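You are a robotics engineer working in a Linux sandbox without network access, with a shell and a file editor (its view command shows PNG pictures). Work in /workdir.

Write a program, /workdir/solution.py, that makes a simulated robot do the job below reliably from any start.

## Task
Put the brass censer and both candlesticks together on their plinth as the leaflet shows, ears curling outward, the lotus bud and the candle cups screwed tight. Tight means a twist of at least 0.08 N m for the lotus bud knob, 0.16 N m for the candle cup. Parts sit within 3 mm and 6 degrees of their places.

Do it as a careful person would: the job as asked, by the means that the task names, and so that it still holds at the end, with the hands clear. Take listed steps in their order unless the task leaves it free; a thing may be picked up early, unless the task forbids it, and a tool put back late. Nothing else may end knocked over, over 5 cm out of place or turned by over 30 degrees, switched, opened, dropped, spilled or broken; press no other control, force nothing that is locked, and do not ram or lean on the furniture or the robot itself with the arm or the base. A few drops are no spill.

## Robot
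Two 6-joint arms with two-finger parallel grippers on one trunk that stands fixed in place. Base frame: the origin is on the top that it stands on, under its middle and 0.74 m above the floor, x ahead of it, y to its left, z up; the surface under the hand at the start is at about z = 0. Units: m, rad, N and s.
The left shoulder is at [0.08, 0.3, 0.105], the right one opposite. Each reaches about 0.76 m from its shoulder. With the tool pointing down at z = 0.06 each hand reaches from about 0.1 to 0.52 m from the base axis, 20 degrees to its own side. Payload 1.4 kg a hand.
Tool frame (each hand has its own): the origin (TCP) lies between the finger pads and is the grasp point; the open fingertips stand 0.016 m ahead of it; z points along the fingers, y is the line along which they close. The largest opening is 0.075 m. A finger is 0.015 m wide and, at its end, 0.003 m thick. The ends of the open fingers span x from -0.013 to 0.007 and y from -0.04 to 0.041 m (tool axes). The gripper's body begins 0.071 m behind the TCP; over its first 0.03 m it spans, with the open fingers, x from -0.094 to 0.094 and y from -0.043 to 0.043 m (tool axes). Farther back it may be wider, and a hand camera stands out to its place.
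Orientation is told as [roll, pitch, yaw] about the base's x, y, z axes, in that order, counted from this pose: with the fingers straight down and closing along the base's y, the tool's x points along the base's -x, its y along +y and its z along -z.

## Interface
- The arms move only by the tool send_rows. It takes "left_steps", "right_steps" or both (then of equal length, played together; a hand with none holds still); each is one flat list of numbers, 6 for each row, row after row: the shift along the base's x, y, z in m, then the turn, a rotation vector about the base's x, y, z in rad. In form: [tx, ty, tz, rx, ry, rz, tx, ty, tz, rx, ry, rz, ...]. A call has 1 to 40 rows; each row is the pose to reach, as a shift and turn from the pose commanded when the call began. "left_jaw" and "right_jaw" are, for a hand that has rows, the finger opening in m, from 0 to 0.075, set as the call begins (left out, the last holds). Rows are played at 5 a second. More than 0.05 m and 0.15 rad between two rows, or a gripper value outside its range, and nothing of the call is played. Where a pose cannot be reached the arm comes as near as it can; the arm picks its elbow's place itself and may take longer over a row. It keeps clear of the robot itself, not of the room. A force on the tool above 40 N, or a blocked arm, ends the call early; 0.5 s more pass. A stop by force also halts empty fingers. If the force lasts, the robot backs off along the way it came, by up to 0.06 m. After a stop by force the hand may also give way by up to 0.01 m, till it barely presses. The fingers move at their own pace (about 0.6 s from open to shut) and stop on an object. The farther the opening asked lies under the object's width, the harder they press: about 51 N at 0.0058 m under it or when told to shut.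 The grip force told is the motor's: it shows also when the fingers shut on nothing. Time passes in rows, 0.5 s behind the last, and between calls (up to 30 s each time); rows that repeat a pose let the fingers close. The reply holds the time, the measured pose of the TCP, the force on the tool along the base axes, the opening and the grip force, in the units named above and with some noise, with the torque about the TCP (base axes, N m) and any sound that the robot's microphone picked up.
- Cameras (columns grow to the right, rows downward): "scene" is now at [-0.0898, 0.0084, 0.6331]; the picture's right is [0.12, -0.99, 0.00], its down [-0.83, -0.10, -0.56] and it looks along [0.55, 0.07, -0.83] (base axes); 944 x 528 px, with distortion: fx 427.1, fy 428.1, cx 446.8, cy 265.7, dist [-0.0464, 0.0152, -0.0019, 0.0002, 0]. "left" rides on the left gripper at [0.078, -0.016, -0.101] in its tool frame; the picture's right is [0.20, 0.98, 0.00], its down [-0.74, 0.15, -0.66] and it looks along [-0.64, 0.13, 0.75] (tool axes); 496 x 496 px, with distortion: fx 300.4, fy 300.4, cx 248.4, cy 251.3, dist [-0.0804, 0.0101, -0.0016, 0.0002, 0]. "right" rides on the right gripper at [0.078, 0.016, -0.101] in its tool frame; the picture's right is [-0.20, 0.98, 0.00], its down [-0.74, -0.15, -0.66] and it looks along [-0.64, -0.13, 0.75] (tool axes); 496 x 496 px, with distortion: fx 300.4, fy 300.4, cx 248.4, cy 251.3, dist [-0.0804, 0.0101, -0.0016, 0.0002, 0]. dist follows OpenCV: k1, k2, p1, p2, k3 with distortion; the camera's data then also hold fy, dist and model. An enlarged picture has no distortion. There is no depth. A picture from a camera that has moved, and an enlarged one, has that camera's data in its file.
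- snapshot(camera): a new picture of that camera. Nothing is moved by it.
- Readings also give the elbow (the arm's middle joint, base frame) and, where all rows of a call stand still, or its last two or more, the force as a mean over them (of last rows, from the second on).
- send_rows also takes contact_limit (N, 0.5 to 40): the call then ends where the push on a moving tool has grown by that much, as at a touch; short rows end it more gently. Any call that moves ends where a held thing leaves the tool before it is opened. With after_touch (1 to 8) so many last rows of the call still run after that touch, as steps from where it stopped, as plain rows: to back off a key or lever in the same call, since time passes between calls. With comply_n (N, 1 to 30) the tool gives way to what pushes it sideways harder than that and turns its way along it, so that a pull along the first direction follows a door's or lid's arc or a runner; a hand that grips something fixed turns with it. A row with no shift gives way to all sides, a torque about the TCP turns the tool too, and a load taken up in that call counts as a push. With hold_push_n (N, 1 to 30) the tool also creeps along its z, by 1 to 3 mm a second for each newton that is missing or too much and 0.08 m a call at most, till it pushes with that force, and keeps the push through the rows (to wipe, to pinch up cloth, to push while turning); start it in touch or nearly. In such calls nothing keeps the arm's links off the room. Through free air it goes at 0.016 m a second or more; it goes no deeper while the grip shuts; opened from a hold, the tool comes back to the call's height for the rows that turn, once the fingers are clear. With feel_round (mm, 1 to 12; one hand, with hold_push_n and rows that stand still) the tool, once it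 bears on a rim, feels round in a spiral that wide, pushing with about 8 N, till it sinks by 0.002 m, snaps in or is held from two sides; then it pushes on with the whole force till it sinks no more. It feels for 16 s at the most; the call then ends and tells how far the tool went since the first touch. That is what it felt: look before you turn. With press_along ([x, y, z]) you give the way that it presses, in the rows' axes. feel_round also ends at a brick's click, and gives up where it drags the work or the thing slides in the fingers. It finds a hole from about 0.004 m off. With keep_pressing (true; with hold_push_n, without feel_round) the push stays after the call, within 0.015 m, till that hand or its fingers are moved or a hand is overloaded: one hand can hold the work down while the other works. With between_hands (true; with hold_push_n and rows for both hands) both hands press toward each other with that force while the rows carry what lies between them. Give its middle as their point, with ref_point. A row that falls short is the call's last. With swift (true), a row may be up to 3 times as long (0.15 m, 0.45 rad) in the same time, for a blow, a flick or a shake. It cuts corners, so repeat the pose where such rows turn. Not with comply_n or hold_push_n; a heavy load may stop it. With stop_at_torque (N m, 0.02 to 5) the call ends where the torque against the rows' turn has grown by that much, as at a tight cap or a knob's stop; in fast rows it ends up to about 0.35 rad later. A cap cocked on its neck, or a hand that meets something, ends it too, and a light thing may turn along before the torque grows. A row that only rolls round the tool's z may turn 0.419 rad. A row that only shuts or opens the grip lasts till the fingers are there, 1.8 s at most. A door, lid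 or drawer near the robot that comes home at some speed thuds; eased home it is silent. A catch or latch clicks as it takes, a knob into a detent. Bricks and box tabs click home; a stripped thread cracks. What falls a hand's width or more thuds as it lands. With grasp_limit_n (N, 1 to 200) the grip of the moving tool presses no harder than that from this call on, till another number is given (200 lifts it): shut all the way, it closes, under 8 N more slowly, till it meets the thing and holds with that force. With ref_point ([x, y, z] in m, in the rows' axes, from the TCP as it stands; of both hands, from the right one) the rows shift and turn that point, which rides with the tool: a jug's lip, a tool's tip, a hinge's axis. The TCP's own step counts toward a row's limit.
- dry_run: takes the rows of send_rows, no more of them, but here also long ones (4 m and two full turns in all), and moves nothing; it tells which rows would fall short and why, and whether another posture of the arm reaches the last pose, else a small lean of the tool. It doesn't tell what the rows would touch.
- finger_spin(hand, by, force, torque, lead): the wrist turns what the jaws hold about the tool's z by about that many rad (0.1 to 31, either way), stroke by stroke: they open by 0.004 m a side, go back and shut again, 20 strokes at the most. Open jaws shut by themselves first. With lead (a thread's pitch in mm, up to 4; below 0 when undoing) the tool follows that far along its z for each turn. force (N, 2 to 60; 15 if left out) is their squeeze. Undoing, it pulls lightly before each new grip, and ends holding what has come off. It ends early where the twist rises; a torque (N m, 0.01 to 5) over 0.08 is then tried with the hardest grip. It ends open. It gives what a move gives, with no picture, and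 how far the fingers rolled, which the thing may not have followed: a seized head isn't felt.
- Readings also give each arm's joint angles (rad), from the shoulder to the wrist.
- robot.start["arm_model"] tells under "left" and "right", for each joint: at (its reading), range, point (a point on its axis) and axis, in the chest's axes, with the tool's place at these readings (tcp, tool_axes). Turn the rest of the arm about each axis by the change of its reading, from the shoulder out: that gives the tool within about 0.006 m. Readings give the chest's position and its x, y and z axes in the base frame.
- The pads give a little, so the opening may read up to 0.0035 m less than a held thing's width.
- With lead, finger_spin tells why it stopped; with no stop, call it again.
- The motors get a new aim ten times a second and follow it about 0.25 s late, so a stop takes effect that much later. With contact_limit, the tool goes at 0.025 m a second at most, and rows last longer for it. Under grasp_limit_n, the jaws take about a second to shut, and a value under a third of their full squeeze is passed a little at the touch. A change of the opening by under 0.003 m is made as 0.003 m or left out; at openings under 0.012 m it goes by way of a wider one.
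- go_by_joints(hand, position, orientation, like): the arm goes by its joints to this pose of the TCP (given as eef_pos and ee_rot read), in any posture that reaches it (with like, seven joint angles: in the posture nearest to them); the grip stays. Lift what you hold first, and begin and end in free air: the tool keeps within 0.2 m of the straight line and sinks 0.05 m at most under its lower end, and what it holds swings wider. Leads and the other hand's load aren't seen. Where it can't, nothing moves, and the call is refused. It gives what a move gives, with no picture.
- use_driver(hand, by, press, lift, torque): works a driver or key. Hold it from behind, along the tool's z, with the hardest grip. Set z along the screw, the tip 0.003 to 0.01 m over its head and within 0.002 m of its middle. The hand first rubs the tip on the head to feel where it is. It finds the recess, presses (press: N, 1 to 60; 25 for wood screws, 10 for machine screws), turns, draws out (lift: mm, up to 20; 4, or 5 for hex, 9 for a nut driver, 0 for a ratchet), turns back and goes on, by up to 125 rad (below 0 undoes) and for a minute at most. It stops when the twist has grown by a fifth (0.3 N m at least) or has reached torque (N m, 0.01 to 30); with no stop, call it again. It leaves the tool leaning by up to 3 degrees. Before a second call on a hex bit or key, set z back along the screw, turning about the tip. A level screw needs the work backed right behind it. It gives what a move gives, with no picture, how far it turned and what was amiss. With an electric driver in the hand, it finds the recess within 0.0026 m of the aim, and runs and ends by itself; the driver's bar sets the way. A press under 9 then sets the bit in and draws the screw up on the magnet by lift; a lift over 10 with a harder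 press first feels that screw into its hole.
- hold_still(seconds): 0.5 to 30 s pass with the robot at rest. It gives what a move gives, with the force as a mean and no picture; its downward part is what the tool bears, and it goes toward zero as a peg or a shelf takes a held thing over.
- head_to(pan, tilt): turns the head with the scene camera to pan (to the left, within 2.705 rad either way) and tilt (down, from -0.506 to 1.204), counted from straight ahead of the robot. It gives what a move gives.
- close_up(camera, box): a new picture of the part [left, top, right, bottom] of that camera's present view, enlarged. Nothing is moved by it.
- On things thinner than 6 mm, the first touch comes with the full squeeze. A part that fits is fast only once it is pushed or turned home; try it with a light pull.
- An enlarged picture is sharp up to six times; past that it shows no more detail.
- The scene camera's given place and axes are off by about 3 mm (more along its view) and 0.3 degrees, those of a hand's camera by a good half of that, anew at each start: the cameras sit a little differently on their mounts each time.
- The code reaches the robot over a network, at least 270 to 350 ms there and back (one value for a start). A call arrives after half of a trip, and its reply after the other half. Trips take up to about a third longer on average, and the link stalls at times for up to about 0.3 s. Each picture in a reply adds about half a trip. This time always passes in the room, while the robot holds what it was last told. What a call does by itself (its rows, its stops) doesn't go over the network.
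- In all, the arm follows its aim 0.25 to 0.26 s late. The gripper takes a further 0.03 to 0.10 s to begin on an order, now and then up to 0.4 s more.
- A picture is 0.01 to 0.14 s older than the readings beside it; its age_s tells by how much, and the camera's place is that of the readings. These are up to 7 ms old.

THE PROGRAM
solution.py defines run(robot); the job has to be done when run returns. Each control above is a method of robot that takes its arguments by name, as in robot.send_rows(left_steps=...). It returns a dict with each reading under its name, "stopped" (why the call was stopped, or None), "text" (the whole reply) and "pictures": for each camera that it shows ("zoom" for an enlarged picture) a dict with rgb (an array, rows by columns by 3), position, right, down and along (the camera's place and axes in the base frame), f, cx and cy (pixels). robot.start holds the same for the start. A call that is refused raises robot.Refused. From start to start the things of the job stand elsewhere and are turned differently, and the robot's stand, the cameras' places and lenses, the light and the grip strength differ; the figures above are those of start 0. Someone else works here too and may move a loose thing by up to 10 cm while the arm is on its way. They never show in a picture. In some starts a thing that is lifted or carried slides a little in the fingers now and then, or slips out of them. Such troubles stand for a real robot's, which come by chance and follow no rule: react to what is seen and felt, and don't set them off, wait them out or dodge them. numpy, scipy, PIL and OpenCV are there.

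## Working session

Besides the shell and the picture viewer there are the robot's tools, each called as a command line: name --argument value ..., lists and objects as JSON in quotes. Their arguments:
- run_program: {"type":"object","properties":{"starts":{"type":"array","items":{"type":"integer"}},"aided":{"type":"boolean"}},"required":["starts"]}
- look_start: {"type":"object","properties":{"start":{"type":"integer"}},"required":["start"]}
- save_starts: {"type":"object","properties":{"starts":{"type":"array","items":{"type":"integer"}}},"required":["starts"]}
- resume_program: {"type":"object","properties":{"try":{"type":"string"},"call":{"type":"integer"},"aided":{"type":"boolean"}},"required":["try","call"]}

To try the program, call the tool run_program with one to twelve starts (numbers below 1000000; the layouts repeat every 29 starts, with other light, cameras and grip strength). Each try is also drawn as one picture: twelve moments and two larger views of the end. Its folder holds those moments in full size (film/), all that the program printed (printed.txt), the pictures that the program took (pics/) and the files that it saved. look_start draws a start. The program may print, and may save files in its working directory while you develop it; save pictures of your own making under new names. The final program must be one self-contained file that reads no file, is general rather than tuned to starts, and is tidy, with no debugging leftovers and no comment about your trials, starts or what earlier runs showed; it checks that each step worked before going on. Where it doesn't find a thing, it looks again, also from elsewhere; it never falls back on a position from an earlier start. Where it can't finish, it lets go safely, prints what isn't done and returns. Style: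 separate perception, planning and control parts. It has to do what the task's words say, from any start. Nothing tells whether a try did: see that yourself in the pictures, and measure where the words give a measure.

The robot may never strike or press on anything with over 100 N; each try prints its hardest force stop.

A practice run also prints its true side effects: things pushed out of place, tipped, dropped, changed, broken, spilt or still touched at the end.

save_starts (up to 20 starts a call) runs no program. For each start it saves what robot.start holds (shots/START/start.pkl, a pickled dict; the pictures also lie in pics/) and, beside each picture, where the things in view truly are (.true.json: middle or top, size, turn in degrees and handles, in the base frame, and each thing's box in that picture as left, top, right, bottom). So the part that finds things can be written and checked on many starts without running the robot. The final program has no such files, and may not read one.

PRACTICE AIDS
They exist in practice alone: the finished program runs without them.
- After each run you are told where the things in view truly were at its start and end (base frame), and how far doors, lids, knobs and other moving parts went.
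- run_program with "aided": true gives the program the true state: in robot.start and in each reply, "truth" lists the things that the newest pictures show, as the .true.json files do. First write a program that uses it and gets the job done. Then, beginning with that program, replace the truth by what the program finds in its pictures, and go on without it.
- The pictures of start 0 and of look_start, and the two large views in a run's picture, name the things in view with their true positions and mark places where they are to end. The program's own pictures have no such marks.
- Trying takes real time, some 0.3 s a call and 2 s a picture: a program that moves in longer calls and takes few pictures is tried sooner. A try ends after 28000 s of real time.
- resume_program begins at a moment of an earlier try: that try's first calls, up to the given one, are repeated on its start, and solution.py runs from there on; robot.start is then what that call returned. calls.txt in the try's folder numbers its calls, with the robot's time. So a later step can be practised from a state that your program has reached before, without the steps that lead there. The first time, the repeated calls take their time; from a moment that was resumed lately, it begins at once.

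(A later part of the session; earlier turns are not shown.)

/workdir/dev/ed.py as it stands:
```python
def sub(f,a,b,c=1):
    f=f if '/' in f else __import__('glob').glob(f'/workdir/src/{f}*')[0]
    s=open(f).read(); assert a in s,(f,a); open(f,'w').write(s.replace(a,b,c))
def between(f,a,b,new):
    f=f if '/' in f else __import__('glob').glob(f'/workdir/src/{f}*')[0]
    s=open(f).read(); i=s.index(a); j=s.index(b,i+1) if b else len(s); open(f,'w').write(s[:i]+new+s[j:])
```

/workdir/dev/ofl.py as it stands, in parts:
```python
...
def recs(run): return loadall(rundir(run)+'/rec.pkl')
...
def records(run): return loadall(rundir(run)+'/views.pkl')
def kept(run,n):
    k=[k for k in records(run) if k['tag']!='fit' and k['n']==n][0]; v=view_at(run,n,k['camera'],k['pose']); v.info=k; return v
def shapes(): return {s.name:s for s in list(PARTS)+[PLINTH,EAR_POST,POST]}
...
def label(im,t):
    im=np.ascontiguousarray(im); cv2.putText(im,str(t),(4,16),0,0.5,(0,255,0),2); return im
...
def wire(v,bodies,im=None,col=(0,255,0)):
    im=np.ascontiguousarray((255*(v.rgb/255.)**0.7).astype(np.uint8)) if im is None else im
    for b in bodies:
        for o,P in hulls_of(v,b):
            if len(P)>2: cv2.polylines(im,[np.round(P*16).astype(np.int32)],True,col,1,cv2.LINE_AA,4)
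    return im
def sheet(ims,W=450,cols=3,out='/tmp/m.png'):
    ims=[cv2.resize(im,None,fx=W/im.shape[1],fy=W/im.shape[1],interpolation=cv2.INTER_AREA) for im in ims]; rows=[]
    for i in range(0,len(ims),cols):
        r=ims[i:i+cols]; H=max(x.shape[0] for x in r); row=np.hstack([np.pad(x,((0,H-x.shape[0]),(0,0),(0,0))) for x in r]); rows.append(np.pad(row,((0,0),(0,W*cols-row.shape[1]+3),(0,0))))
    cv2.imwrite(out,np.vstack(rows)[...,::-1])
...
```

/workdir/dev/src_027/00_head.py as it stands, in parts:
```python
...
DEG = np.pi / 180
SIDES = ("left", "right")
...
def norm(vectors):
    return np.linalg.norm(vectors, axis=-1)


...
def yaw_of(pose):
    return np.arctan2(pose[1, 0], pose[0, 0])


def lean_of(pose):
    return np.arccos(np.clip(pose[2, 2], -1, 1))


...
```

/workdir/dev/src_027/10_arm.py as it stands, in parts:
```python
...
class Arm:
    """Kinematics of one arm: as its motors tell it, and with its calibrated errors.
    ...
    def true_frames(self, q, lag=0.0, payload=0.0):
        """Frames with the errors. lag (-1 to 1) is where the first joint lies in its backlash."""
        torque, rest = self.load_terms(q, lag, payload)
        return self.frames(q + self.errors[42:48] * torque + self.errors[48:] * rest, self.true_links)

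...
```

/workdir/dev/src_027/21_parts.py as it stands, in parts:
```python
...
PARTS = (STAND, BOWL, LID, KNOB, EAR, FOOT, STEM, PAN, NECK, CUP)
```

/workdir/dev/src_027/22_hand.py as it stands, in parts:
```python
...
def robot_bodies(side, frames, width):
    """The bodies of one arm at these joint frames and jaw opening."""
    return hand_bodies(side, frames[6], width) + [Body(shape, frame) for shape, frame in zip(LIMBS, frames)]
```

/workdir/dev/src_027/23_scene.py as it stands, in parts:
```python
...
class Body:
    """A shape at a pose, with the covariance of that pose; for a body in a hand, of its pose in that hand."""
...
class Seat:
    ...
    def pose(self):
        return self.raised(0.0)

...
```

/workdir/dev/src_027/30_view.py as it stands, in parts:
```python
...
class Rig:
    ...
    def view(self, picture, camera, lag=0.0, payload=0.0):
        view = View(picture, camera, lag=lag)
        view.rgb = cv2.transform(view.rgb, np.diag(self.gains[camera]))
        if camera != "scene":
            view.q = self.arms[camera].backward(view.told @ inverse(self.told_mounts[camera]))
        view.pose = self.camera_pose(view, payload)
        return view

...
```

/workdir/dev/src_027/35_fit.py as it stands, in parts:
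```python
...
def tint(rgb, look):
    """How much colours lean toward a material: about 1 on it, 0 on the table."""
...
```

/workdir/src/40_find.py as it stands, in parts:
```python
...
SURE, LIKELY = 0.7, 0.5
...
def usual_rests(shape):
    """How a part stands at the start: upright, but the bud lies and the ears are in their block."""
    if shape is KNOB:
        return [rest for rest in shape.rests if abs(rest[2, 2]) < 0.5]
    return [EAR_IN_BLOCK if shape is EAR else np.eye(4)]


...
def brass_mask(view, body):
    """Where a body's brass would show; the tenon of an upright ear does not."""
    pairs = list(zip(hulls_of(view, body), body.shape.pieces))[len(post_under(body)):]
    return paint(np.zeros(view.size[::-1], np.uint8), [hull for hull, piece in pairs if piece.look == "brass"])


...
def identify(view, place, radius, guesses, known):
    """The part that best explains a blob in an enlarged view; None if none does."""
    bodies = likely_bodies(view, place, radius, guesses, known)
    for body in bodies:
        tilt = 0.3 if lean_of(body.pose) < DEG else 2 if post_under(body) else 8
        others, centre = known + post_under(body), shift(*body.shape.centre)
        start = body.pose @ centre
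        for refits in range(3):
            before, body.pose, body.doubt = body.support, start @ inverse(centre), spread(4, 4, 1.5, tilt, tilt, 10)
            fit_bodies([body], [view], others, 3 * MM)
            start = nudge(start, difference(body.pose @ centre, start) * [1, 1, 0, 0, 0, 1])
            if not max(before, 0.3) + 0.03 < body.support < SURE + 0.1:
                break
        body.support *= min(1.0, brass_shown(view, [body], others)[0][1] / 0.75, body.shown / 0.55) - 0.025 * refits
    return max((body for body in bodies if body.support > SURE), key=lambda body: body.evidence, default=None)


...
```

View /tmp/m.png

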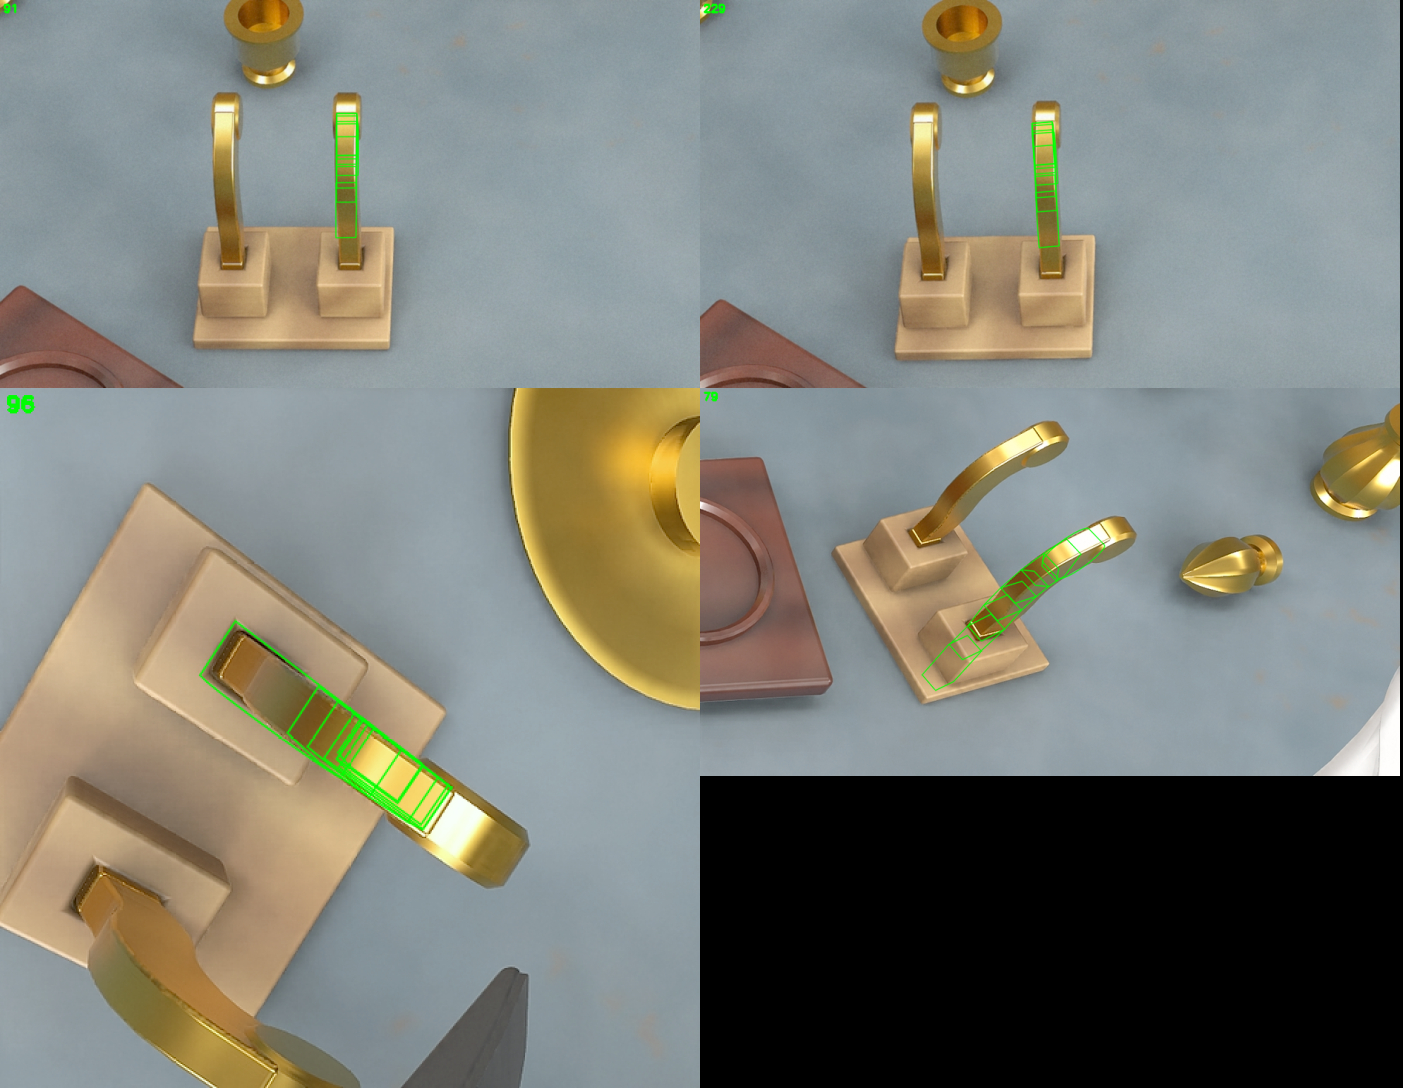

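```bash
cd /workdir && python3 - <<'EOF'
exec(open('/workdir/dev/ed.py').read())
sub('40','''    return max((body for body in bodies if body.support > SURE), key=lambda body: body.evidence, default=None)
''','''    brass = tint(view.smooth, "brass") > 0.5
    return max((body for body in bodies if body.support > SURE), default=None,
               key=lambda body: body.evidence * brass[brass_mask(view, body) > 0].sum())
''')
EOF
cat > /tmp/id3.py <<'EOF'
# all recorded blobs: new identify against what was recorded
exec(open('/workdir/dev/ofl.py').read())
S=shapes(); tot=same=0
for run in [os.path.basename(r) for r in sorted(glob.glob('/workdir/runs/02[67]_*'))][int(sys.argv[1])::2]:
    R=recs(run)
    for k in [k for k in records(run) if k['tag']=='blob']:
        v=kept(run,k['n']); known=[Body(S[n],p) for n,p in k['bodies'] if n in S]
        arms={s:Arm(s) for s in SIDES}
        for s in SIDES: known+=robot_bodies(s,arms[s].true_frames(k['qs'][s]),0.075)
        if k['post'] and lean_of(k['post'][0][1])>10*DEG and k['post'][0][0]!='lotus bud': continue
        b=identify(v,k['place'],k['radius'],[(sh,rest) for sh in PARTS for rest in usual_rests(sh)],known)
        tot+=1; old=k['post'][0] if k['post'] else None
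        if (b is None and old is None) or (b and old and b.shape.name==old[0] and norm(b.pose[:3,3]-old[1][:3,3])<0.003): same+=1; continue
        T=[t for r in R[max(0,k['n']-30):k['n']] for t in r['reply'].get('truth') or [] if b and b.shape.name in t['name']]
        err=min([norm(np.array(t['centre'])-b.middle) for t in T],default=9)
        print(run,k['n'],'new',b and (b.shape.name,round(b.support,2),round(yaw_of(b.pose)/DEG),round(err*1000)),'old',old and (old[0],round(yaw_of(old[1])/DEG)),flush=True)
    records.cache_clear(); recs.cache_clear()
print(tot,same)
EOF
(python3 /tmp/id3.py 0 > /tmp/o1.txt 2>&1 & python3 /tmp/id3.py 1 > /tmp/o2.txt 2>&1; wait); cat /tmp/o1.txt /tmp/o2.txt;  python3 /tmp/id1.py new | grep -v None
```

```text
026_start12 372 new None old ('fluted stem', 0)
026_start38 78 new ('censer ear', 0.83, -78, 1) old ('censer ear', -78)
026_start5 79 new None old ('censer ear', -74)
026_start5 91 new None old ('candlestick foot', 1)
026_start7 85 new None old ('lotus bud', -38)
026_start7 91 new ('censer ear', 0.81, -72, 2) old None
027_start18 71 new ('censer bowl', 0.8, 110, 2) old None
027_start18 81 new ('censer ear', np.float64(0.73), -86, 1) old None
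027_start18 86 new ('lotus bud', np.float64(0.73), 140, 544) old None
027_start25 76 new ('censer ear', 0.77, -59, 2) old None
027_start25 91 new ('censer ear', 0.82, -59, 1) old ('censer ear', 125)
027_start25 92 new ('censer ear', 0.8, -55, 1) old ('censer ear', 130)
027_start25 106 new ('censer ear', 0.75, -55, 2) old ('censer ear', 130)
027_start25 111 new ('censer ear', 0.82, -55, 2) old ('censer ear', 130)
027_start25 229 new ('censer ear', 0.82, -59, 1) old ('censer ear', 128)
027_start25 281 new ('censer ear', 0.75, -57, 1) old ('censer ear', 126)
027_start25 728 new ('censer ear', 0.8, -51, 5) old ('censer ear', 126)
242 225
026_start32 83 new ('censer ear', 0.84, -64, 2) old None
026_start62 90 new None old ('plain neck', 1)
027_start17 86 new None old ('plain neck', 1)
027_start20 103 new None old ('plain neck', 0)
027_start20 879 new None old ('plain neck', -1)
027_start20 883 new None old ('plain neck', -2)
027_start20 901 new None old ('plain neck', -2)
027_start44 159 new ('censer bowl', 0.73, 79, 0) old None
232 224
87 0 [0.7145 0.7781 0.8162]
```

```bash
cd /workdir && grep -E "^\[(87[5-9]|88[0-9]|89[0-9]|90[0-3]) " runs/027_start20/log.txt | grep -E "scan|blob|TROUBLE|MOVE" | cut -c1-220; cat > /tmp/id2.py <<'EOF'
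exec(open('/workdir/dev/ofl.py').read())
S=shapes(); ims=[]
_lb=likely_bodies
def likely_bodies(*a):
    global BB
    BB=_lb(*a); return BB
for a in sys.argv[1:]:
    run,n=a.split(':'); n=int(n)
    k=[k for k in records(run) if k['tag']=='blob' and k['n']==n][0]
    v=kept(run,n); known=[Body(S[n],p) for n,p in k['bodies'] if n in S]
    arms={s:Arm(s) for s in SIDES}
    for s in SIDES: known+=robot_bodies(s,arms[s].true_frames(k['qs'][s]),0.075)
    b=identify(v,k['place'],k['radius'],[(sh,rest) for sh in PARTS for rest in usual_rests(sh)],known)
    print(run,n,k['place'],[(b.shape.name[-4:],round(yaw_of(b.pose)/DEG),round(b.support,2),round(b.shown,2),round(float(b.evidence),4)) for b in BB],[p[0] for p in k['post']])
    ims.append(label(wire(v,[b] if b else BB[:1]),n))
sheet(ims,500,3)
EOF
python3 /tmp/id2.py 027_start18:86 027_start20:879 027_start20:103 027_start17:86 026_start5:91 026_start7:85
```

```text
[878 1494s]   scan scene [('neck', 1.0, 0.34, 0.56), ('tand', 0.68, 0.74, 0.11), (' ear', 0.74, 0.73, 0.16), (' pan', 0.4, 0.0, 0.0)]
[879 1494s]   blob scene [0.037 0.531 0.02 ] 0.014 ('plain neck', array([ 0.0387,  0.5438, -0.0001]), np.float64(0.78), 0)
[880 1494s]   scan left []
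[880 1494s] TROUBLE things have been moved
[880 1494s] MOVE plain neck [ 0.039  0.544 -0.   ] left 0 30 1.5 (True, array([0.291, 0.393, 0.122]))
[882 1498s]   scan scene [('neck', 1.0, 0.34, 0.58), ('tand', 0.68, 0.67, 0.11), (' bud', 0.61, 0.75, 0.17), (' ear', 0.74, 0.68, 0.19), (' pan', 0.37, 0.0, 0.0)]
[883 1498s]   blob scene [0.037 0.53  0.02 ] 0.013 ('plain neck', array([0.0387, 0.5437, 0.    ]), np.float64(0.78), 0)
[884 1498s]   scan left []
[884 1498s] TROUBLE things have been moved
[893 1510s]   scan scene [(' cup', 1.0, 0.72, 0.18), (' bud', 0.62, 0.63, 0.27)]
[895 1512s]   scan scene [('neck', 1.0, 0.66, 0.29), (' bud', 0.61, 0.67, 0.24), (' ear', 0.75, 0.72, 0.19)]
[897 1515s]   scan scene [(' cup', 1.0, 0.74, 0.2), ('neck', 0.33, 0.67, 0.21)]
[897 1515s] MOVE plain neck [0.039 0.544 0.   ] left 0 30 2.5 (True, array([0.291, 0.393, 0.122]))
[900 1521s]   scan scene [(' cup', 1.0, 0.6, 0.37), ('neck', 1.0, 0.37, 0.55), (' bud', 0.61, 0.74, 0.17)]
[901 1521s]   blob scene [0.036 0.531 0.02 ] 0.014 ('plain neck', array([0.0388, 0.5436, 0.    ]), 0.88, 0)
[902 1521s]   scan left []
[902 1521s] TROUBLE things have been moved
027_start18 86 [0.1234 0.5044 0.02  ] [(' ear', -127, np.float64(0.4), np.float64(0.52), -0.0079), (' ear', -132, np.float64(0.37), np.float64(0.39), -0.0002), (' bud', 140, np.float64(0.73), np.float64(0.55), 0.019)] []
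027_start20 879 [0.037  0.5311 0.02  ] [(' ear', -101, 0.33, np.float64(0.73), -0.0217), (' ear', -122, np.float64(0.32), np.float64(0.73), -0.0213), (' bud', 153, np.float64(0.44), np.float64(1.0), -0.007), (' bud', 163, np.float64(0.45), np.float64(1.0), -0.0071), (' bud', 150, np.float64(0.41), np.float64(1.0), -0.0126), (' bud', 15, np.float64(0.5), np.float64(1.0), 0.0043)] ['plain neck']
027_start20 103 [0.0363 0.5312 0.02  ] [(' bud', 165, 0.48, np.float64(1.0), -0.0102), (' bud', 19, 0.56, np.float64(1.0), 0.0071), (' ear', -105, 0.24, np.float64(0.76), -0.0362), (' ear', -122, np.float64(0.39), np.float64(0.71), -0.0118), (' bud', 153, 0.48, np.float64(1.0), -0.0092), (' bud', 16, 0.53, np.float64(1.0), 0.0016)] ['plain neck']
027_start17 86 [ 0.1276 -0.5053  0.02  ] [(' ear', 112, np.float64(0.38), np.float64(0.48), -0.0082), (' ear', 97, np.float64(0.28), np.float64(0.25), 0.0031)] ['plain neck']
026_start5 91 [ 0.1219 -0.4188  0.02  ] [(' ear', 27, 0.47, np.float64(0.79), -0.01), (' ear', 27, 0.45, np.float64(0.79), -0.0106), (' bud', 176, 0.4, np.float64(0.87), -0.0186), (' bud', -157, 0.42, np.float64(0.81), -0.0164), (' bud', -29, 0.38, np.float64(0.87), -0.0241), (' bud', 122, 0.42, np.float64(0.88), -0.0157)] ['candlestick foot']
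026_start7 85 [ 0.1147 -0.4877  0.02  ] [(' bud', -41, np.float64(0.55), np.float64(0.34), 0.0149), (' bud', -30, np.float64(0.52), np.float64(0.33), 0.0131)] ['lotus bud']
```

View /tmp/m.png

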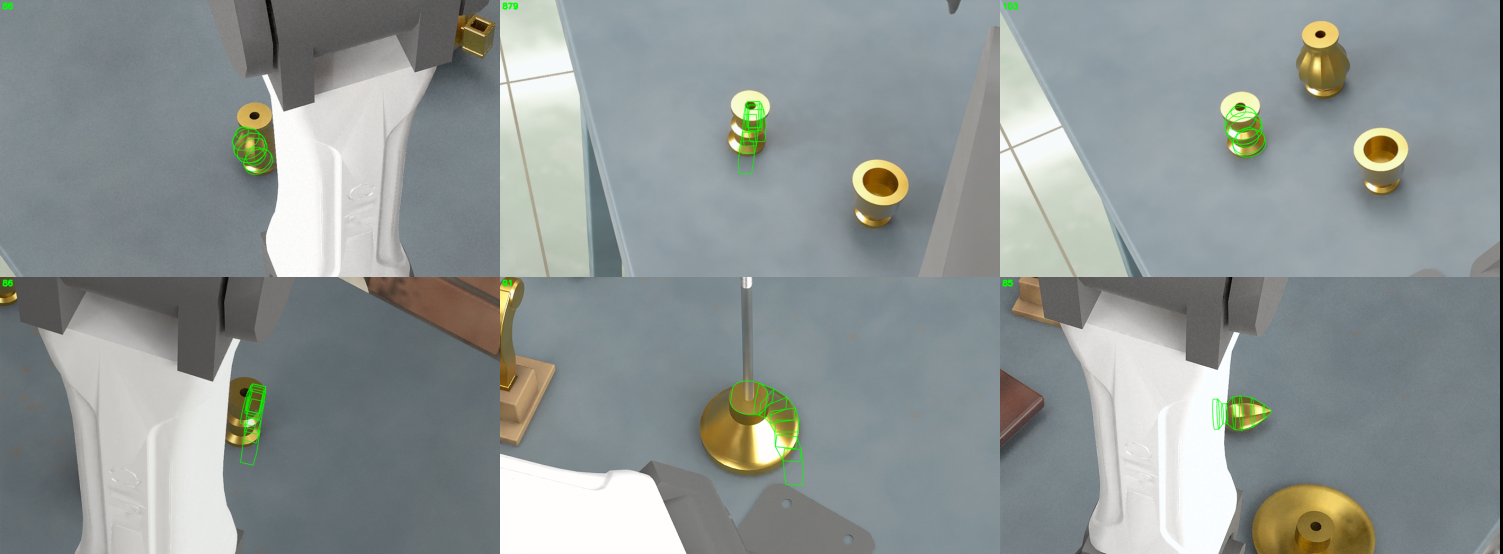

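```bash
cd /workdir && wc -l src/*.py && cat src/40_find.py
```

```text
   125 src/00_head.py
   148 src/10_arm.py
   181 src/20_shapes.py
    65 src/21_parts.py
    57 src/22_hand.py
   172 src/23_scene.py
   293 src/30_view.py
   284 src/35_fit.py
   280 src/40_find.py
   187 src/50_plan.py
   231 src/55_grasp.py
   223 src/56_planner.py
   308 src/60_drive.py
   374 src/70_look.py
   327 src/75_hands.py
   123 src/80_job.py
  3378 total
# =============================================================================
# Perception: finding things
# =============================================================================

SURE, LIKELY = 0.7, 0.5
TABLE_AREA = (-0.06, 0.72), (-0.88, 0.88)
EAR_IN_BLOCK = shift(z=5 * MM) @ turn(1, 3 * DEG)


def table_coloured(rgb):
    return rgb[..., 2] - rgb[..., 0] > 0.03 * (rgb[..., 2] + rgb[..., 0])


def grown(mask, pixels):
    return cv2.dilate(mask.astype(np.uint8), cv2.getStructuringElement(cv2.MORPH_ELLIPSE, (2 * pixels + 1,) * 2))


def find_plinth(view, arms):
    """The best place for the plinth's dark red top in a wide view; None if none is good."""
    step, half = 4 * MM, 52
    grid = level_grid((-0.1, 0.7), (-0.7, 0.7), step, PLINTH_TOP)
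    colours = view.colours_at(grid)
    red, green, blue = np.moveaxis(colours, -1, 0)
    evidence = ((red - green > 0.03 * (red + green)) & (red - green > 1.3 * (green - blue))) * 1.0 - table_coloured(colours)
    evidence *= cv2.remap(silhouette(view, arms), view.pixels(grid).astype(np.float32), None, cv2.INTER_NEAREST) == 0
    offsets, best = level_grid((-half * step, (half + 0.5) * step), (-half * step, (half + 0.5) * step), step, 0), None
    for yaw in np.arange(0, 180, 2) * DEG:
        outside = (abs(apply(turn(2, -yaw), offsets)) - PLINTH.high)[..., :2].max(-1)
        top, border = outside < 0, (outside > 0) & (outside < 0.025)
        score = cv2.filter2D(evidence, -1, top / top.sum() - border / border.sum(), borderType=cv2.BORDER_CONSTANT)
        if score.max() > (best[0] if best else 0.8):
            best = score.max(), standing(*grid.reshape(-1, 3)[score.argmax(), :2], 0, yaw)
    return best and Body(PLINTH, best[1], spread(5, 5, 1.5, 0.15, 0.15, 2))


def find_leaflet(landmarks, rng):
    """The leaflet's leaning board as an obstacle, from the landmarks in its print; None if they show none."""
    points = landmarks[(abs(landmarks - [0.58, 0, 0.17]) < [0.27, 0.8, 0.13]).all(1)]
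    if len(points) < 30:
        return None
    corners = points[rng.integers(0, len(points), (200, 3))]
    normals = np.cross(corners[:, 1] - corners[:, 0], corners[:, 2] - corners[:, 0])
    near = (abs(((points[:, None] - corners[:, 0]) * unit(normals)).sum(-1)) < 4 * MM) & (norm(normals) > 1e-3)
    points = points[near[:, near.sum(0).argmax()]]
    if len(points) < 25:
        return None
    normal = np.linalg.svd(points - points.mean(0), full_matrices=False)[2][2]
    frame = standing(*points.mean(0)[:2], 0, np.arctan(normal[1] / normal[0]))
    local = apply(inverse(frame), points) / MM
    slope, foot = np.polyfit(local[:, 2], local[:, 0], 1)
    left, right = np.percentile(local[:, 1], [1, 99])
    span = min(left - 30, right - 400), max(right + 30, left + 400)
    side = [(foot - 6, 0), (foot + 285 * slope - 6, 285), (foot + 285 * slope + 40, 285), (foot + 285 * slope + 90, 0)]
    return Body(Shape("leaflet", [Piece(np.array([(x, y, z) for x, z in side for y in span]) * MM, "paper", None)]), frame)


def brass_blobs(view, known):
    """Patches of brass on the table that no known body explains, as (place, radius), largest first."""
    wooden = [body for body in known if body.shape.look == "wood"]
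    explained = silhouette(view, [body for body in known if body not in wooden])
    brass = (tint(view.smooth, "brass") > 0.8) & (grown(explained, 2 if view.camera == "scene" else 7) == 0)
    count, labels, boxes, _ = cv2.connectedComponentsWithStats(grown(brass, 2))
    table = table_coloured(view.smooth) | (silhouette(view, wooden) > 0)
    blobs = []
    for label in np.flatnonzero(boxes[1:, 4] > 40) + 1:
        left, top, width, height, _ = boxes[label]
        window = np.s_[max(top - 8, 0):top + height + 8, max(left - 8, 0):left + width + 8]
        own = labels[window] == label
        place = view.on_level([left + width / 2, top + height / 2], 0.02)[0]
        scale = view.scale_at(place)
        area, radius = (brass[window] & own).sum() / scale ** 2, max(width, height) / 2 / scale
        on_table = all(low < value < high for value, (low, high) in zip(place, TABLE_AREA))
        if on_table and area > 1.1e-4 and radius < 0.15 and table[window][(grown(own, 6) > 0) & ~own].mean() > 0.15:
            blobs.append((area, place, radius))
    return [blob[1:] for blob in sorted(blobs, key=lambda blob: -blob[0])]


def well_seen(view, points, blockers):
    """Which points a wide view shows with room for a part around them."""
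    pixels, mask = view.pixels(points), past_fingers(view)
    seen = view.inside(pixels, 30) & ((norm(points - view.eye) < 0.45) | (view.camera == "scene"))
    for corner in itertools.product((-25, 25), repeat=2):
        seen[seen] = mask[tuple((pixels[seen] + corner).astype(int).T[::-1])] > 0
    seen[seen] = ~hidden(view.eye, points[seen], blockers, 8 * MM)
    return seen


def usual_rests(shape):
    """How a part stands at the start: upright, but the bud lies and the ears are in their block."""
    if shape is KNOB:
        return [rest for rest in shape.rests if abs(rest[2, 2]) < 0.5]
    return [EAR_IN_BLOCK if shape is EAR else np.eye(4)]


class Cover:
    """Tells how a part would fall, in some views, on brass that nothing else explains and on bare ground."""

    def __init__(self, shape, views, others):
        self.shape, self.views, self.maps = shape, views, []
        for view in views:
            alike, robot, wood = (grown(silhouette(view, [body for body in others if body.shape.look == look]), 2) > 0
                                  for look in ("brass", "robot", "wood"))
            level = tint(view.smooth, "brass")
            brass = level > np.where(wood, 0.9, 0.6)
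            bare = (level < 0.55) & (table_coloured(view.smooth) | (tint(view.smooth, "wood") > 0.8)) & ~robot
            self.maps.append((np.dstack([brass, bare]) & ~alike[..., None]).astype(np.uint8))

    def shares(self, poses, views=None):
        """For each pose, the shares of the part on such brass and on bare ground, each summed over the views."""
        points = apply(poses, self.shape.filling)
        return sum(cv2.remap(marks, view.pixels(points).astype(np.float32), None, cv2.INTER_NEAREST).mean(1)
                   for view, marks in zip(views or self.views, self.maps)).T


def apart(shape, poses, pose):
    """How far a shape at each of some poses is from itself at another, on average."""
    return norm(apply(poses, shape.filling[:16]) - apply(pose, shape.filling[:16])).mean(-1)


def in_hand(grip, tool, pose, doubt, sinking):
    """A gripped part at a pose, with its doubt given about the pinch; it may also have sunk by about sinking (mm)."""
    carry = lever(tool @ shift(z=FINGER_END / 2), pose[:3, 3])
    body = Body(grip.part.shape, pose, carry @ doubt @ carry.T + spread(0, 0, sinking, 0, 0, 0))
    body.hand = grip.side
    return body


def as_before(grip, tool):
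    """A gripped part as it sits in the hand if it has not slid."""
    if grip.anchor is not None:
        return in_hand(grip, tool, tool @ grip.anchor, spread(0.5, 0.4, 0.5, 0.8, 1.2, 0.8), 0.6)
    return in_hand(grip, tool, tool @ grip.pose, spread(0.9, 0.5, 0.9, grip.hold.give, 1.5, grip.hold.give), 0.8)


def as_slid(grip, tool, cover):
    """The likeliest ways in which a gripped part may have slid and swung between the pads."""
    shape, pinch, pose = grip.part.shape, tool @ shift(z=FINGER_END / 2), tool @ grip.pose
    slides = np.arange(-42, 43, 3) * MM
    x, z, swings = np.array(np.meshgrid(slides, slides, np.arange(-60, 61, 5) * DEG)).reshape(3, -1)
    changes = turn(1, swings)
    changes[:, 0, 3], changes[:, 2, 3] = x, z
    poses = pinch @ changes @ inverse(pinch) @ pose
    oddness = np.hypot(x, z) + 3 * np.maximum(changes[:, :3, 3] @ pinch[2, :3], 0) + 0.04 * abs(swings)
    held = shape.distance(apply(inverse(poses), pinch[:3, 3])) < 14 * MM
    poses = poses[held] if held.any() else pose[None]
    scores = [1, -2] @ cover.shares(poses) - 2 * oddness[held if held.any() else 0]
    guesses = [pose, shift(z=-5 * MM) @ pose] + [pinch @ turn(axis, sign * 7 * DEG) @ inverse(pinch) @ pose
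                                                 for axis in (0, 2) for sign in (-1, 1) if grip.hold.slanted]
    for _ in range(9):
        guesses.append(poses[scores.argmax()])
        scores[apart(shape, poses, guesses[-1]) < 4.5 * MM] = -np.inf
    return [in_hand(grip, tool, guess, spread(2, 0.6, 2, grip.hold.give, 4, grip.hold.give), 2.5) for guess in guesses]


class Sighting:
    """A guess at a gripped part, and at what it is to be seated on, as fitted to views.

    merit weighs how well the views bear it out against how far it has moved from the expected pose.
    """

    def __init__(self, bodies, views, cover, expected):
        self.part, self.guides, self.views = bodies[0], bodies[1:], views
        self.outline = (self.part.borne_out - 0.4).sum()
        self.brass, bare = cover.shares(self.part.pose[None], views)[:, 0]
        self.astray = bare / (self.brass + bare + 0.1)
        self.moved, swing = apart(self.part.shape, self.part.pose, expected), difference(self.part.pose, expected)[3:]
        self.merit = self.outline + 40 * (self.brass - bare) - min(1.2 * self.moved / MM, 14) - min(norm(swing) / DEG, 16)

    @property
    def sure(self):
        return self.outline > 9 and self.part.support > SURE and self.astray < 0.13

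    @property
    def clear(self):
        return self.outline > 7 and self.part.borne_out.mean() > LIKELY + 0.08 and self.astray < 0.25

    @property
    def possible(self):
        """Whether the views show some of the part, and nothing that speaks against this guess."""
        return self.clear or (self.brass > 0.2 and self.astray < 0.13 and self.part.evidence > -0.01)


def post_under(ear):
    """The piece of the ear block that an ear stands in; none if it lies."""
    upright = ear.shape is EAR and lean_of(ear.pose) < 15 * DEG
    return [Body(EAR_POST, standing(*ear.pose[:2, 3], 0, yaw_of(ear.pose)))] * int(upright)


def brass_mask(view, body):
    """Where a body's brass would show; the tenon of an upright ear does not."""
    pairs = list(zip(hulls_of(view, body), body.shape.pieces))[len(post_under(body)):]
    return paint(np.zeros(view.size[::-1], np.uint8), [hull for hull, piece in pairs if piece.look == "brass"])


def likely_bodies(view, place, radius, guesses, known):
    """Slides each guess, a (shape, rest), over a blob. Returns the bodies that match best, in order."""
    scale = 750
    patch = view.patch(view.pixels(place), int((2 * radius + 0.03) * scale), scale / view.scale_at(place))
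    level = np.clip((tint(patch.rgb, "brass") - 0.35) / 0.55, 0, 1)
    unseen = (silhouette(patch, [body for body in known if body.shape.look != "wood"]) > 0) | ~patch.rgb.any(2)
    level[unseen] = 0.4
    spot = np.array(np.mgrid[:len(level), :len(level)]) - len(level) / 2
    blob = max((level * ~unseen)[np.hypot(*spot) < 1.2 * radius * scale].sum(), 1)
    matches = []
    for shape, rest in guesses:
        height, ranked = apply(rest, shape.centre)[2], []
        start = view.on_level(view.pixels(place), height)[0]
        for pose in shape.turned(rest, 15 * DEG):
            body = Body(shape, shift(*(start - apply(pose, shape.centre))[:2]) @ pose)
            mask = brass_mask(patch, body)
            left, top, width, tall = cv2.boundingRect(grown(mask, 5))
            mask = mask[top:top + tall, left:left + width].astype(np.float32)
            if not 0 < mask.sum() < 4 * blob:
                continue
            rim = mask - cv2.GaussianBlur(mask, (0, 0), 2.0)
            fill = cv2.matchTemplate(level, mask, cv2.TM_CCORR) / mask.sum()
            score = cv2.matchTemplate(level, rim, cv2.TM_CCORR) / (rim * mask).sum() * fill
            score += 0.3 * fill * min(mask.sum() / blob, 1)
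            rows, columns = np.mgrid[:len(score), :len(score[0])]
            score[np.hypot(columns - left, rows - top) > (radius + 0.01) * scale] = 0
            _, best, _, corner = cv2.minMaxLoc(score)
            moved = patch.on_level(patch.pixels(start) + corner - [left, top], height)[0]
            ranked.append((best, Body(shape, shift(*(moved - start)) @ body.pose)))
        ranked.sort(key=lambda match: -match[0])
        turned_round = [match for match in ranked[2:] if (match[1].pose @ inverse(ranked[0][1].pose))[0, 0] < -0.5]
        matches += ranked[:2] + turned_round[:1]
    matches.sort(key=lambda match: -match[0])
    return [body for score, body in matches[:6] if score > max(0.3, 0.7 * matches[0][0])]


def brass_shown(view, bodies, others):
    """For each body: how much of it shows beside all else, how much of that is brass, and how much bare table or wood."""
    masks = [brass_mask(view, body) for body in bodies]
    alone = sum(masks, silhouette(view, [other for other in others if other.shape.look != "wood"])) == 1
    shares = []
    for body, mask in zip(bodies, masks):
        colours = view.rgb[alone & (mask > 0)]
        shown = len(colours) / max(mask.sum(), 1) * view.inside(view.pixels(body.box)).mean()
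        brass = tint(colours, "brass") > 0.5
        bare = table_coloured(colours.astype(float)) | (~brass & (tint(colours, "wood") > 0.8))
        shares.append((shown, brass.sum() / max(len(colours), 1), bare.sum() / max(len(colours), 1)))
    return shares


def identify(view, place, radius, guesses, known):
    """The part that best explains a blob in an enlarged view; None if none does."""
    bodies = likely_bodies(view, place, radius, guesses, known)
    for body in bodies:
        tilt = 0.3 if lean_of(body.pose) < DEG else 2 if post_under(body) else 8
        others, centre = known + post_under(body), shift(*body.shape.centre)
        start = body.pose @ centre
        for refits in range(3):
            before, body.pose, body.doubt = body.support, start @ inverse(centre), spread(4, 4, 1.5, tilt, tilt, 10)
            fit_bodies([body], [view], others, 3 * MM)
            start = nudge(start, difference(body.pose @ centre, start) * [1, 1, 0, 0, 0, 1])
            if not max(before, 0.3) + 0.03 < body.support < SURE + 0.1:
                break
        body.support *= min(1.0, brass_shown(view, [body], others)[0][1] / 0.75, body.shown / 0.55) - 0.025 * refits
    brass = tint(view.smooth, "brass") > 0.5
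    return max((body for body in bodies if body.support > SURE), default=None,
               key=lambda body: body.evidence * brass[brass_mask(view, body) > 0].sum())


def merged(bodies, frame):
    """Several bodies as one, with its origin in frame."""
    pieces = [Piece(apply(inverse(frame) @ body.pose, piece.corners), piece.look, piece.give, piece.round)
              for body in bodies for piece in body.shape.pieces]
    return Body(Shape("stack", pieces), frame)


def table_plane(points, spreads):
    """The change of frame that lays measured points of the table top on z = 0."""
    rows, weights = np.c_[points[:, :2], np.ones(len(points))], 1 / spreads ** 2
    for _ in range(5):
        normal = rows.T @ (rows * weights[:, None]) + np.diag(np.array([0.4 * DEG, 0.4 * DEG, 5 * MM]) ** -2)
        plane = np.linalg.solve(normal, rows.T @ (weights * points[:, 2]))
        weights = 1 / (spreads ** 2 + (rows @ plane - points[:, 2]) ** 2)
    return nudge(np.eye(4), np.array([0, 0, -plane[2], -plane[1], plane[0], 0]))
```

```bash
cd /workdir && cat /tmp/id3.py; echo ------; cat /tmp/id2.py; echo -----; cat dev/ofl.py; echo ----; cat dev/ed.py
```

```text
# all recorded blobs: new identify against what was recorded
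exec(open('/workdir/dev/ofl.py').read())
S=shapes(); tot=same=0
for run in [os.path.basename(r) for r in sorted(glob.glob('/workdir/runs/02[67]_*'))][int(sys.argv[1])::2]:
    R=recs(run)
    for k in [k for k in records(run) if k['tag']=='blob']:
        v=kept(run,k['n']); known=[Body(S[n],p) for n,p in k['bodies'] if n in S]
        arms={s:Arm(s) for s in SIDES}
        for s in SIDES: known+=robot_bodies(s,arms[s].true_frames(k['qs'][s]),0.075)
        if k['post'] and lean_of(k['post'][0][1])>10*DEG and k['post'][0][0]!='lotus bud': continue
        b=identify(v,k['place'],k['radius'],[(sh,rest) for sh in PARTS for rest in usual_rests(sh)],known)
        tot+=1; old=k['post'][0] if k['post'] else None
        if (b is None and old is None) or (b and old and b.shape.name==old[0] and norm(b.pose[:3,3]-old[1][:3,3])<0.003): same+=1; continue
        T=[t for r in R[max(0,k['n']-30):k['n']] for t in r['reply'].get('truth') or [] if b and b.shape.name in t['name']]
        err=min([norm(np.array(t['centre'])-b.middle) for t in T],default=9)
        print(run,k['n'],'new',b and (b.shape.name,round(b.support,2),round(yaw_of(b.pose)/DEG),round(err*1000)),'old',old and (old[0],round(yaw_of(old[1])/DEG)),flush=True)
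    records.cache_clear(); recs.cache_clear()
print(tot,same)
------
exec(open('/workdir/dev/ofl.py').read())
S=shapes(); ims=[]
_lb=likely_bodies
def likely_bodies(*a):
    global BB
    BB=_lb(*a); return BB
for a in sys.argv[1:]:
    run,n=a.split(':'); n=int(n)
    k=[k for k in records(run) if k['tag']=='blob' and k['n']==n][0]
    v=kept(run,n); known=[Body(S[n],p) for n,p in k['bodies'] if n in S]
    arms={s:Arm(s) for s in SIDES}
    for s in SIDES: known+=robot_bodies(s,arms[s].true_frames(k['qs'][s]),0.075)
    b=identify(v,k['place'],k['radius'],[(sh,rest) for sh in PARTS for rest in usual_rests(sh)],known)
    print(run,n,k['place'],[(b.shape.name[-4:],round(yaw_of(b.pose)/DEG),round(b.support,2),round(b.shown,2),round(float(b.evidence),4)) for b in BB],[p[0] for p in k['post']])
    ims.append(label(wire(v,[b] if b else BB[:1]),n))
sheet(ims,500,3)
-----
import sys,glob,pickle,time,json,os,functools
sys.path.insert(0,"/workdir/dev")
for f in sorted(glob.glob('/workdir/src/[0-8]*.py')): exec(compile(open(f).read(),f,'exec'))
from off import load
np.set_printoptions(precision=4,suppress=True,linewidth=220)
_REC=None
def log(*a): print('  LOG',*a)
def keep(*a,**k): pass
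def log_fit(*a,**k): pass
def checkpoint_(*a): pass
class Recorder: pass
_src=open('/workdir/dev/rec.py').read(); exec(_src[_src.index('import io'):_src.index('_view_of=')])
def loadall(f):
    o=[]
    with open(f,'rb') as h:
        while True:
            try: o.append(pickle.load(h))
            except (EOFError,pickle.UnpicklingError): return o
def rundir(r):
    return r if '/' in r else sorted(glob.glob(f'/workdir/runs/{r}'))[-1]
@functools.cache
def recs(run): return loadall(rundir(run)+'/rec.pkl')
@functools.cache
def picfiles(run):
    run=rundir(run); rec=recs(run); fs=sorted(glob.glob(run+'/pics/*.png'),key=lambda f:int(os.path.basename(f).split('_')[0]))
    fs=[f for f in fs if not os.path.basename(f).startswith('000_')]; M={};k=0
    for r in rec:
        if r['npic'] and k<len(fs): M[r['n']]=fs[k]
        k+=r['npic']
    return M
@functools.cache
def gains(run):
    return {c:white_balance(View(load(rundir(run)+f'/pics/000_{c}.png'),c)) for c in('scene','left','right')}
def view_at(run,n,camera,pose):
    v=View(load(picfiles(run)[n]),camera,pose); v.rgb=cv2.transform(v.rgb,np.diag(gains(run)[camera])); v.n=n; return v
@functools.cache
def records(run): return loadall(rundir(run)+'/views.pkl')
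def kept(run,n):
    k=[k for k in records(run) if k['tag']!='fit' and k['n']==n][0]; v=view_at(run,n,k['camera'],k['pose']); v.info=k; return v
def shapes(): return {s.name:s for s in list(PARTS)+[PLINTH,EAR_POST,POST]}
def fits(run,what=None): return [k for k in records(run) if k['tag']=='fit' and (what is None or k['what'] in what)]
def shape_of(n): return shapes()[n] if isinstance(n,str) else Shape('stack',[Piece(*p) for p in n])
def setup(run,k):
    S=shapes(); V=[view_at(run,*v) for v in k['views']]; B=[Body(shape_of(n),p,c) for n,p,c in k['prior']]
    for b,h in zip(B,k.get('hands',[])): b.hand=h
    O=[Body(S[n],p) for n,p in k['others'] if n in S]
    for s in SIDES: O+=robot_bodies(s,k['frames'][s],k['widths'][s])
    return B,V,O
def replay(run,k):
    B,V,O=setup(run,k)
    for v,d in zip(V,k.get('doubts',[])): v.doubt=d
    V=fit_bodies(B,V,O,k['reach']); return B,V,O,fit_bodies.found
def upright(v,im=None):
    im=v.rgb if im is None else im
    return im if v.camera=='scene' else im[::-1,::-1]
def label(im,t):
    im=np.ascontiguousarray(im); cv2.putText(im,str(t),(4,16),0,0.5,(0,255,0),2); return im
def overlay(v,bodies,found=None,vi=0,crop=False,size=400,gam=0.75):
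    P=np.concatenate([v.pixels(b.box) for b in bodies]); lo=np.clip(P.min(0)-8,0,v.size); hi=np.clip(P.max(0)+8,0,v.size)
    if not crop: lo,hi=np.zeros(2),v.size
    s=size/max((hi-lo).max(),10); im=cv2.warpAffine(v.rgb,np.array([[s,0,-lo[0]*s],[0,s,-lo[1]*s]]),(size,int((hi-lo)[1]*s)),flags=cv2.INTER_CUBIC); im=(255*(im/255.)**gam).astype(np.uint8)
    for bi,b in enumerate(bodies):
        if found is not None:
            if (vi,bi) not in found: continue
            o,t,_=found[vi,bi]
        else: o=Outline(v,b); t=np.ones(len(o))
        for u,k in zip(v.pixels(apply(b.pose,o.points)),t): cv2.circle(im,tuple(int(a) for a in (u-lo)*s*16),14,(0,255,0) if k>0.5 else (255,0,0),-1,cv2.LINE_AA,4)
    return np.ascontiguousarray(upright(v,im))
def wire(v,bodies,im=None,col=(0,255,0)):
    im=np.ascontiguousarray((255*(v.rgb/255.)**0.7).astype(np.uint8)) if im is None else im
    for b in bodies:
        for o,P in hulls_of(v,b):
            if len(P)>2: cv2.polylines(im,[np.round(P*16).astype(np.int32)],True,col,1,cv2.LINE_AA,4)
    return im
def sheet(ims,W=450,cols=3,out='/tmp/m.png'):
    ims=[cv2.resize(im,None,fx=W/im.shape[1],fy=W/im.shape[1],interpolation=cv2.INTER_AREA) for im in ims]; rows=[]
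    for i in range(0,len(ims),cols):
        r=ims[i:i+cols]; H=max(x.shape[0] for x in r); row=np.hstack([np.pad(x,((0,H-x.shape[0]),(0,0),(0,0))) for x in r]); rows.append(np.pad(row,((0,0),(0,W*cols-row.shape[1]+3),(0,0))))
    cv2.imwrite(out,np.vstack(rows)[...,::-1])
def raw(run,n):
    f=picfiles(run)[n]; im=cv2.imread(f)[...,::-1]; r=[r for r in recs(run) if r['n']==n][0]
    if r['args'].get('camera') in SIDES: im=im[::-1,::-1]
    return im
def show_fit(run,k,size=400,crop=False):
    B,V,O,found=replay(run,k); return [label(overlay(v,B,found,i,crop,size),f"{k['what']} {v.n} "+' '.join(f'{b.support:.2f}' for b in B)) for i,v in enumerate(V)]
----
def sub(f,a,b,c=1):
    f=f if '/' in f else __import__('glob').glob(f'/workdir/src/{f}*')[0]
    s=open(f).read(); assert a in s,(f,a); open(f,'w').write(s.replace(a,b,c))
def between(f,a,b,new):
    f=f if '/' in f else __import__('glob').glob(f'/workdir/src/{f}*')[0]
    s=open(f).read(); i=s.index(a); j=s.index(b,i+1) if b else len(s); open(f,'w').write(s[:i]+new+s[j:])
```

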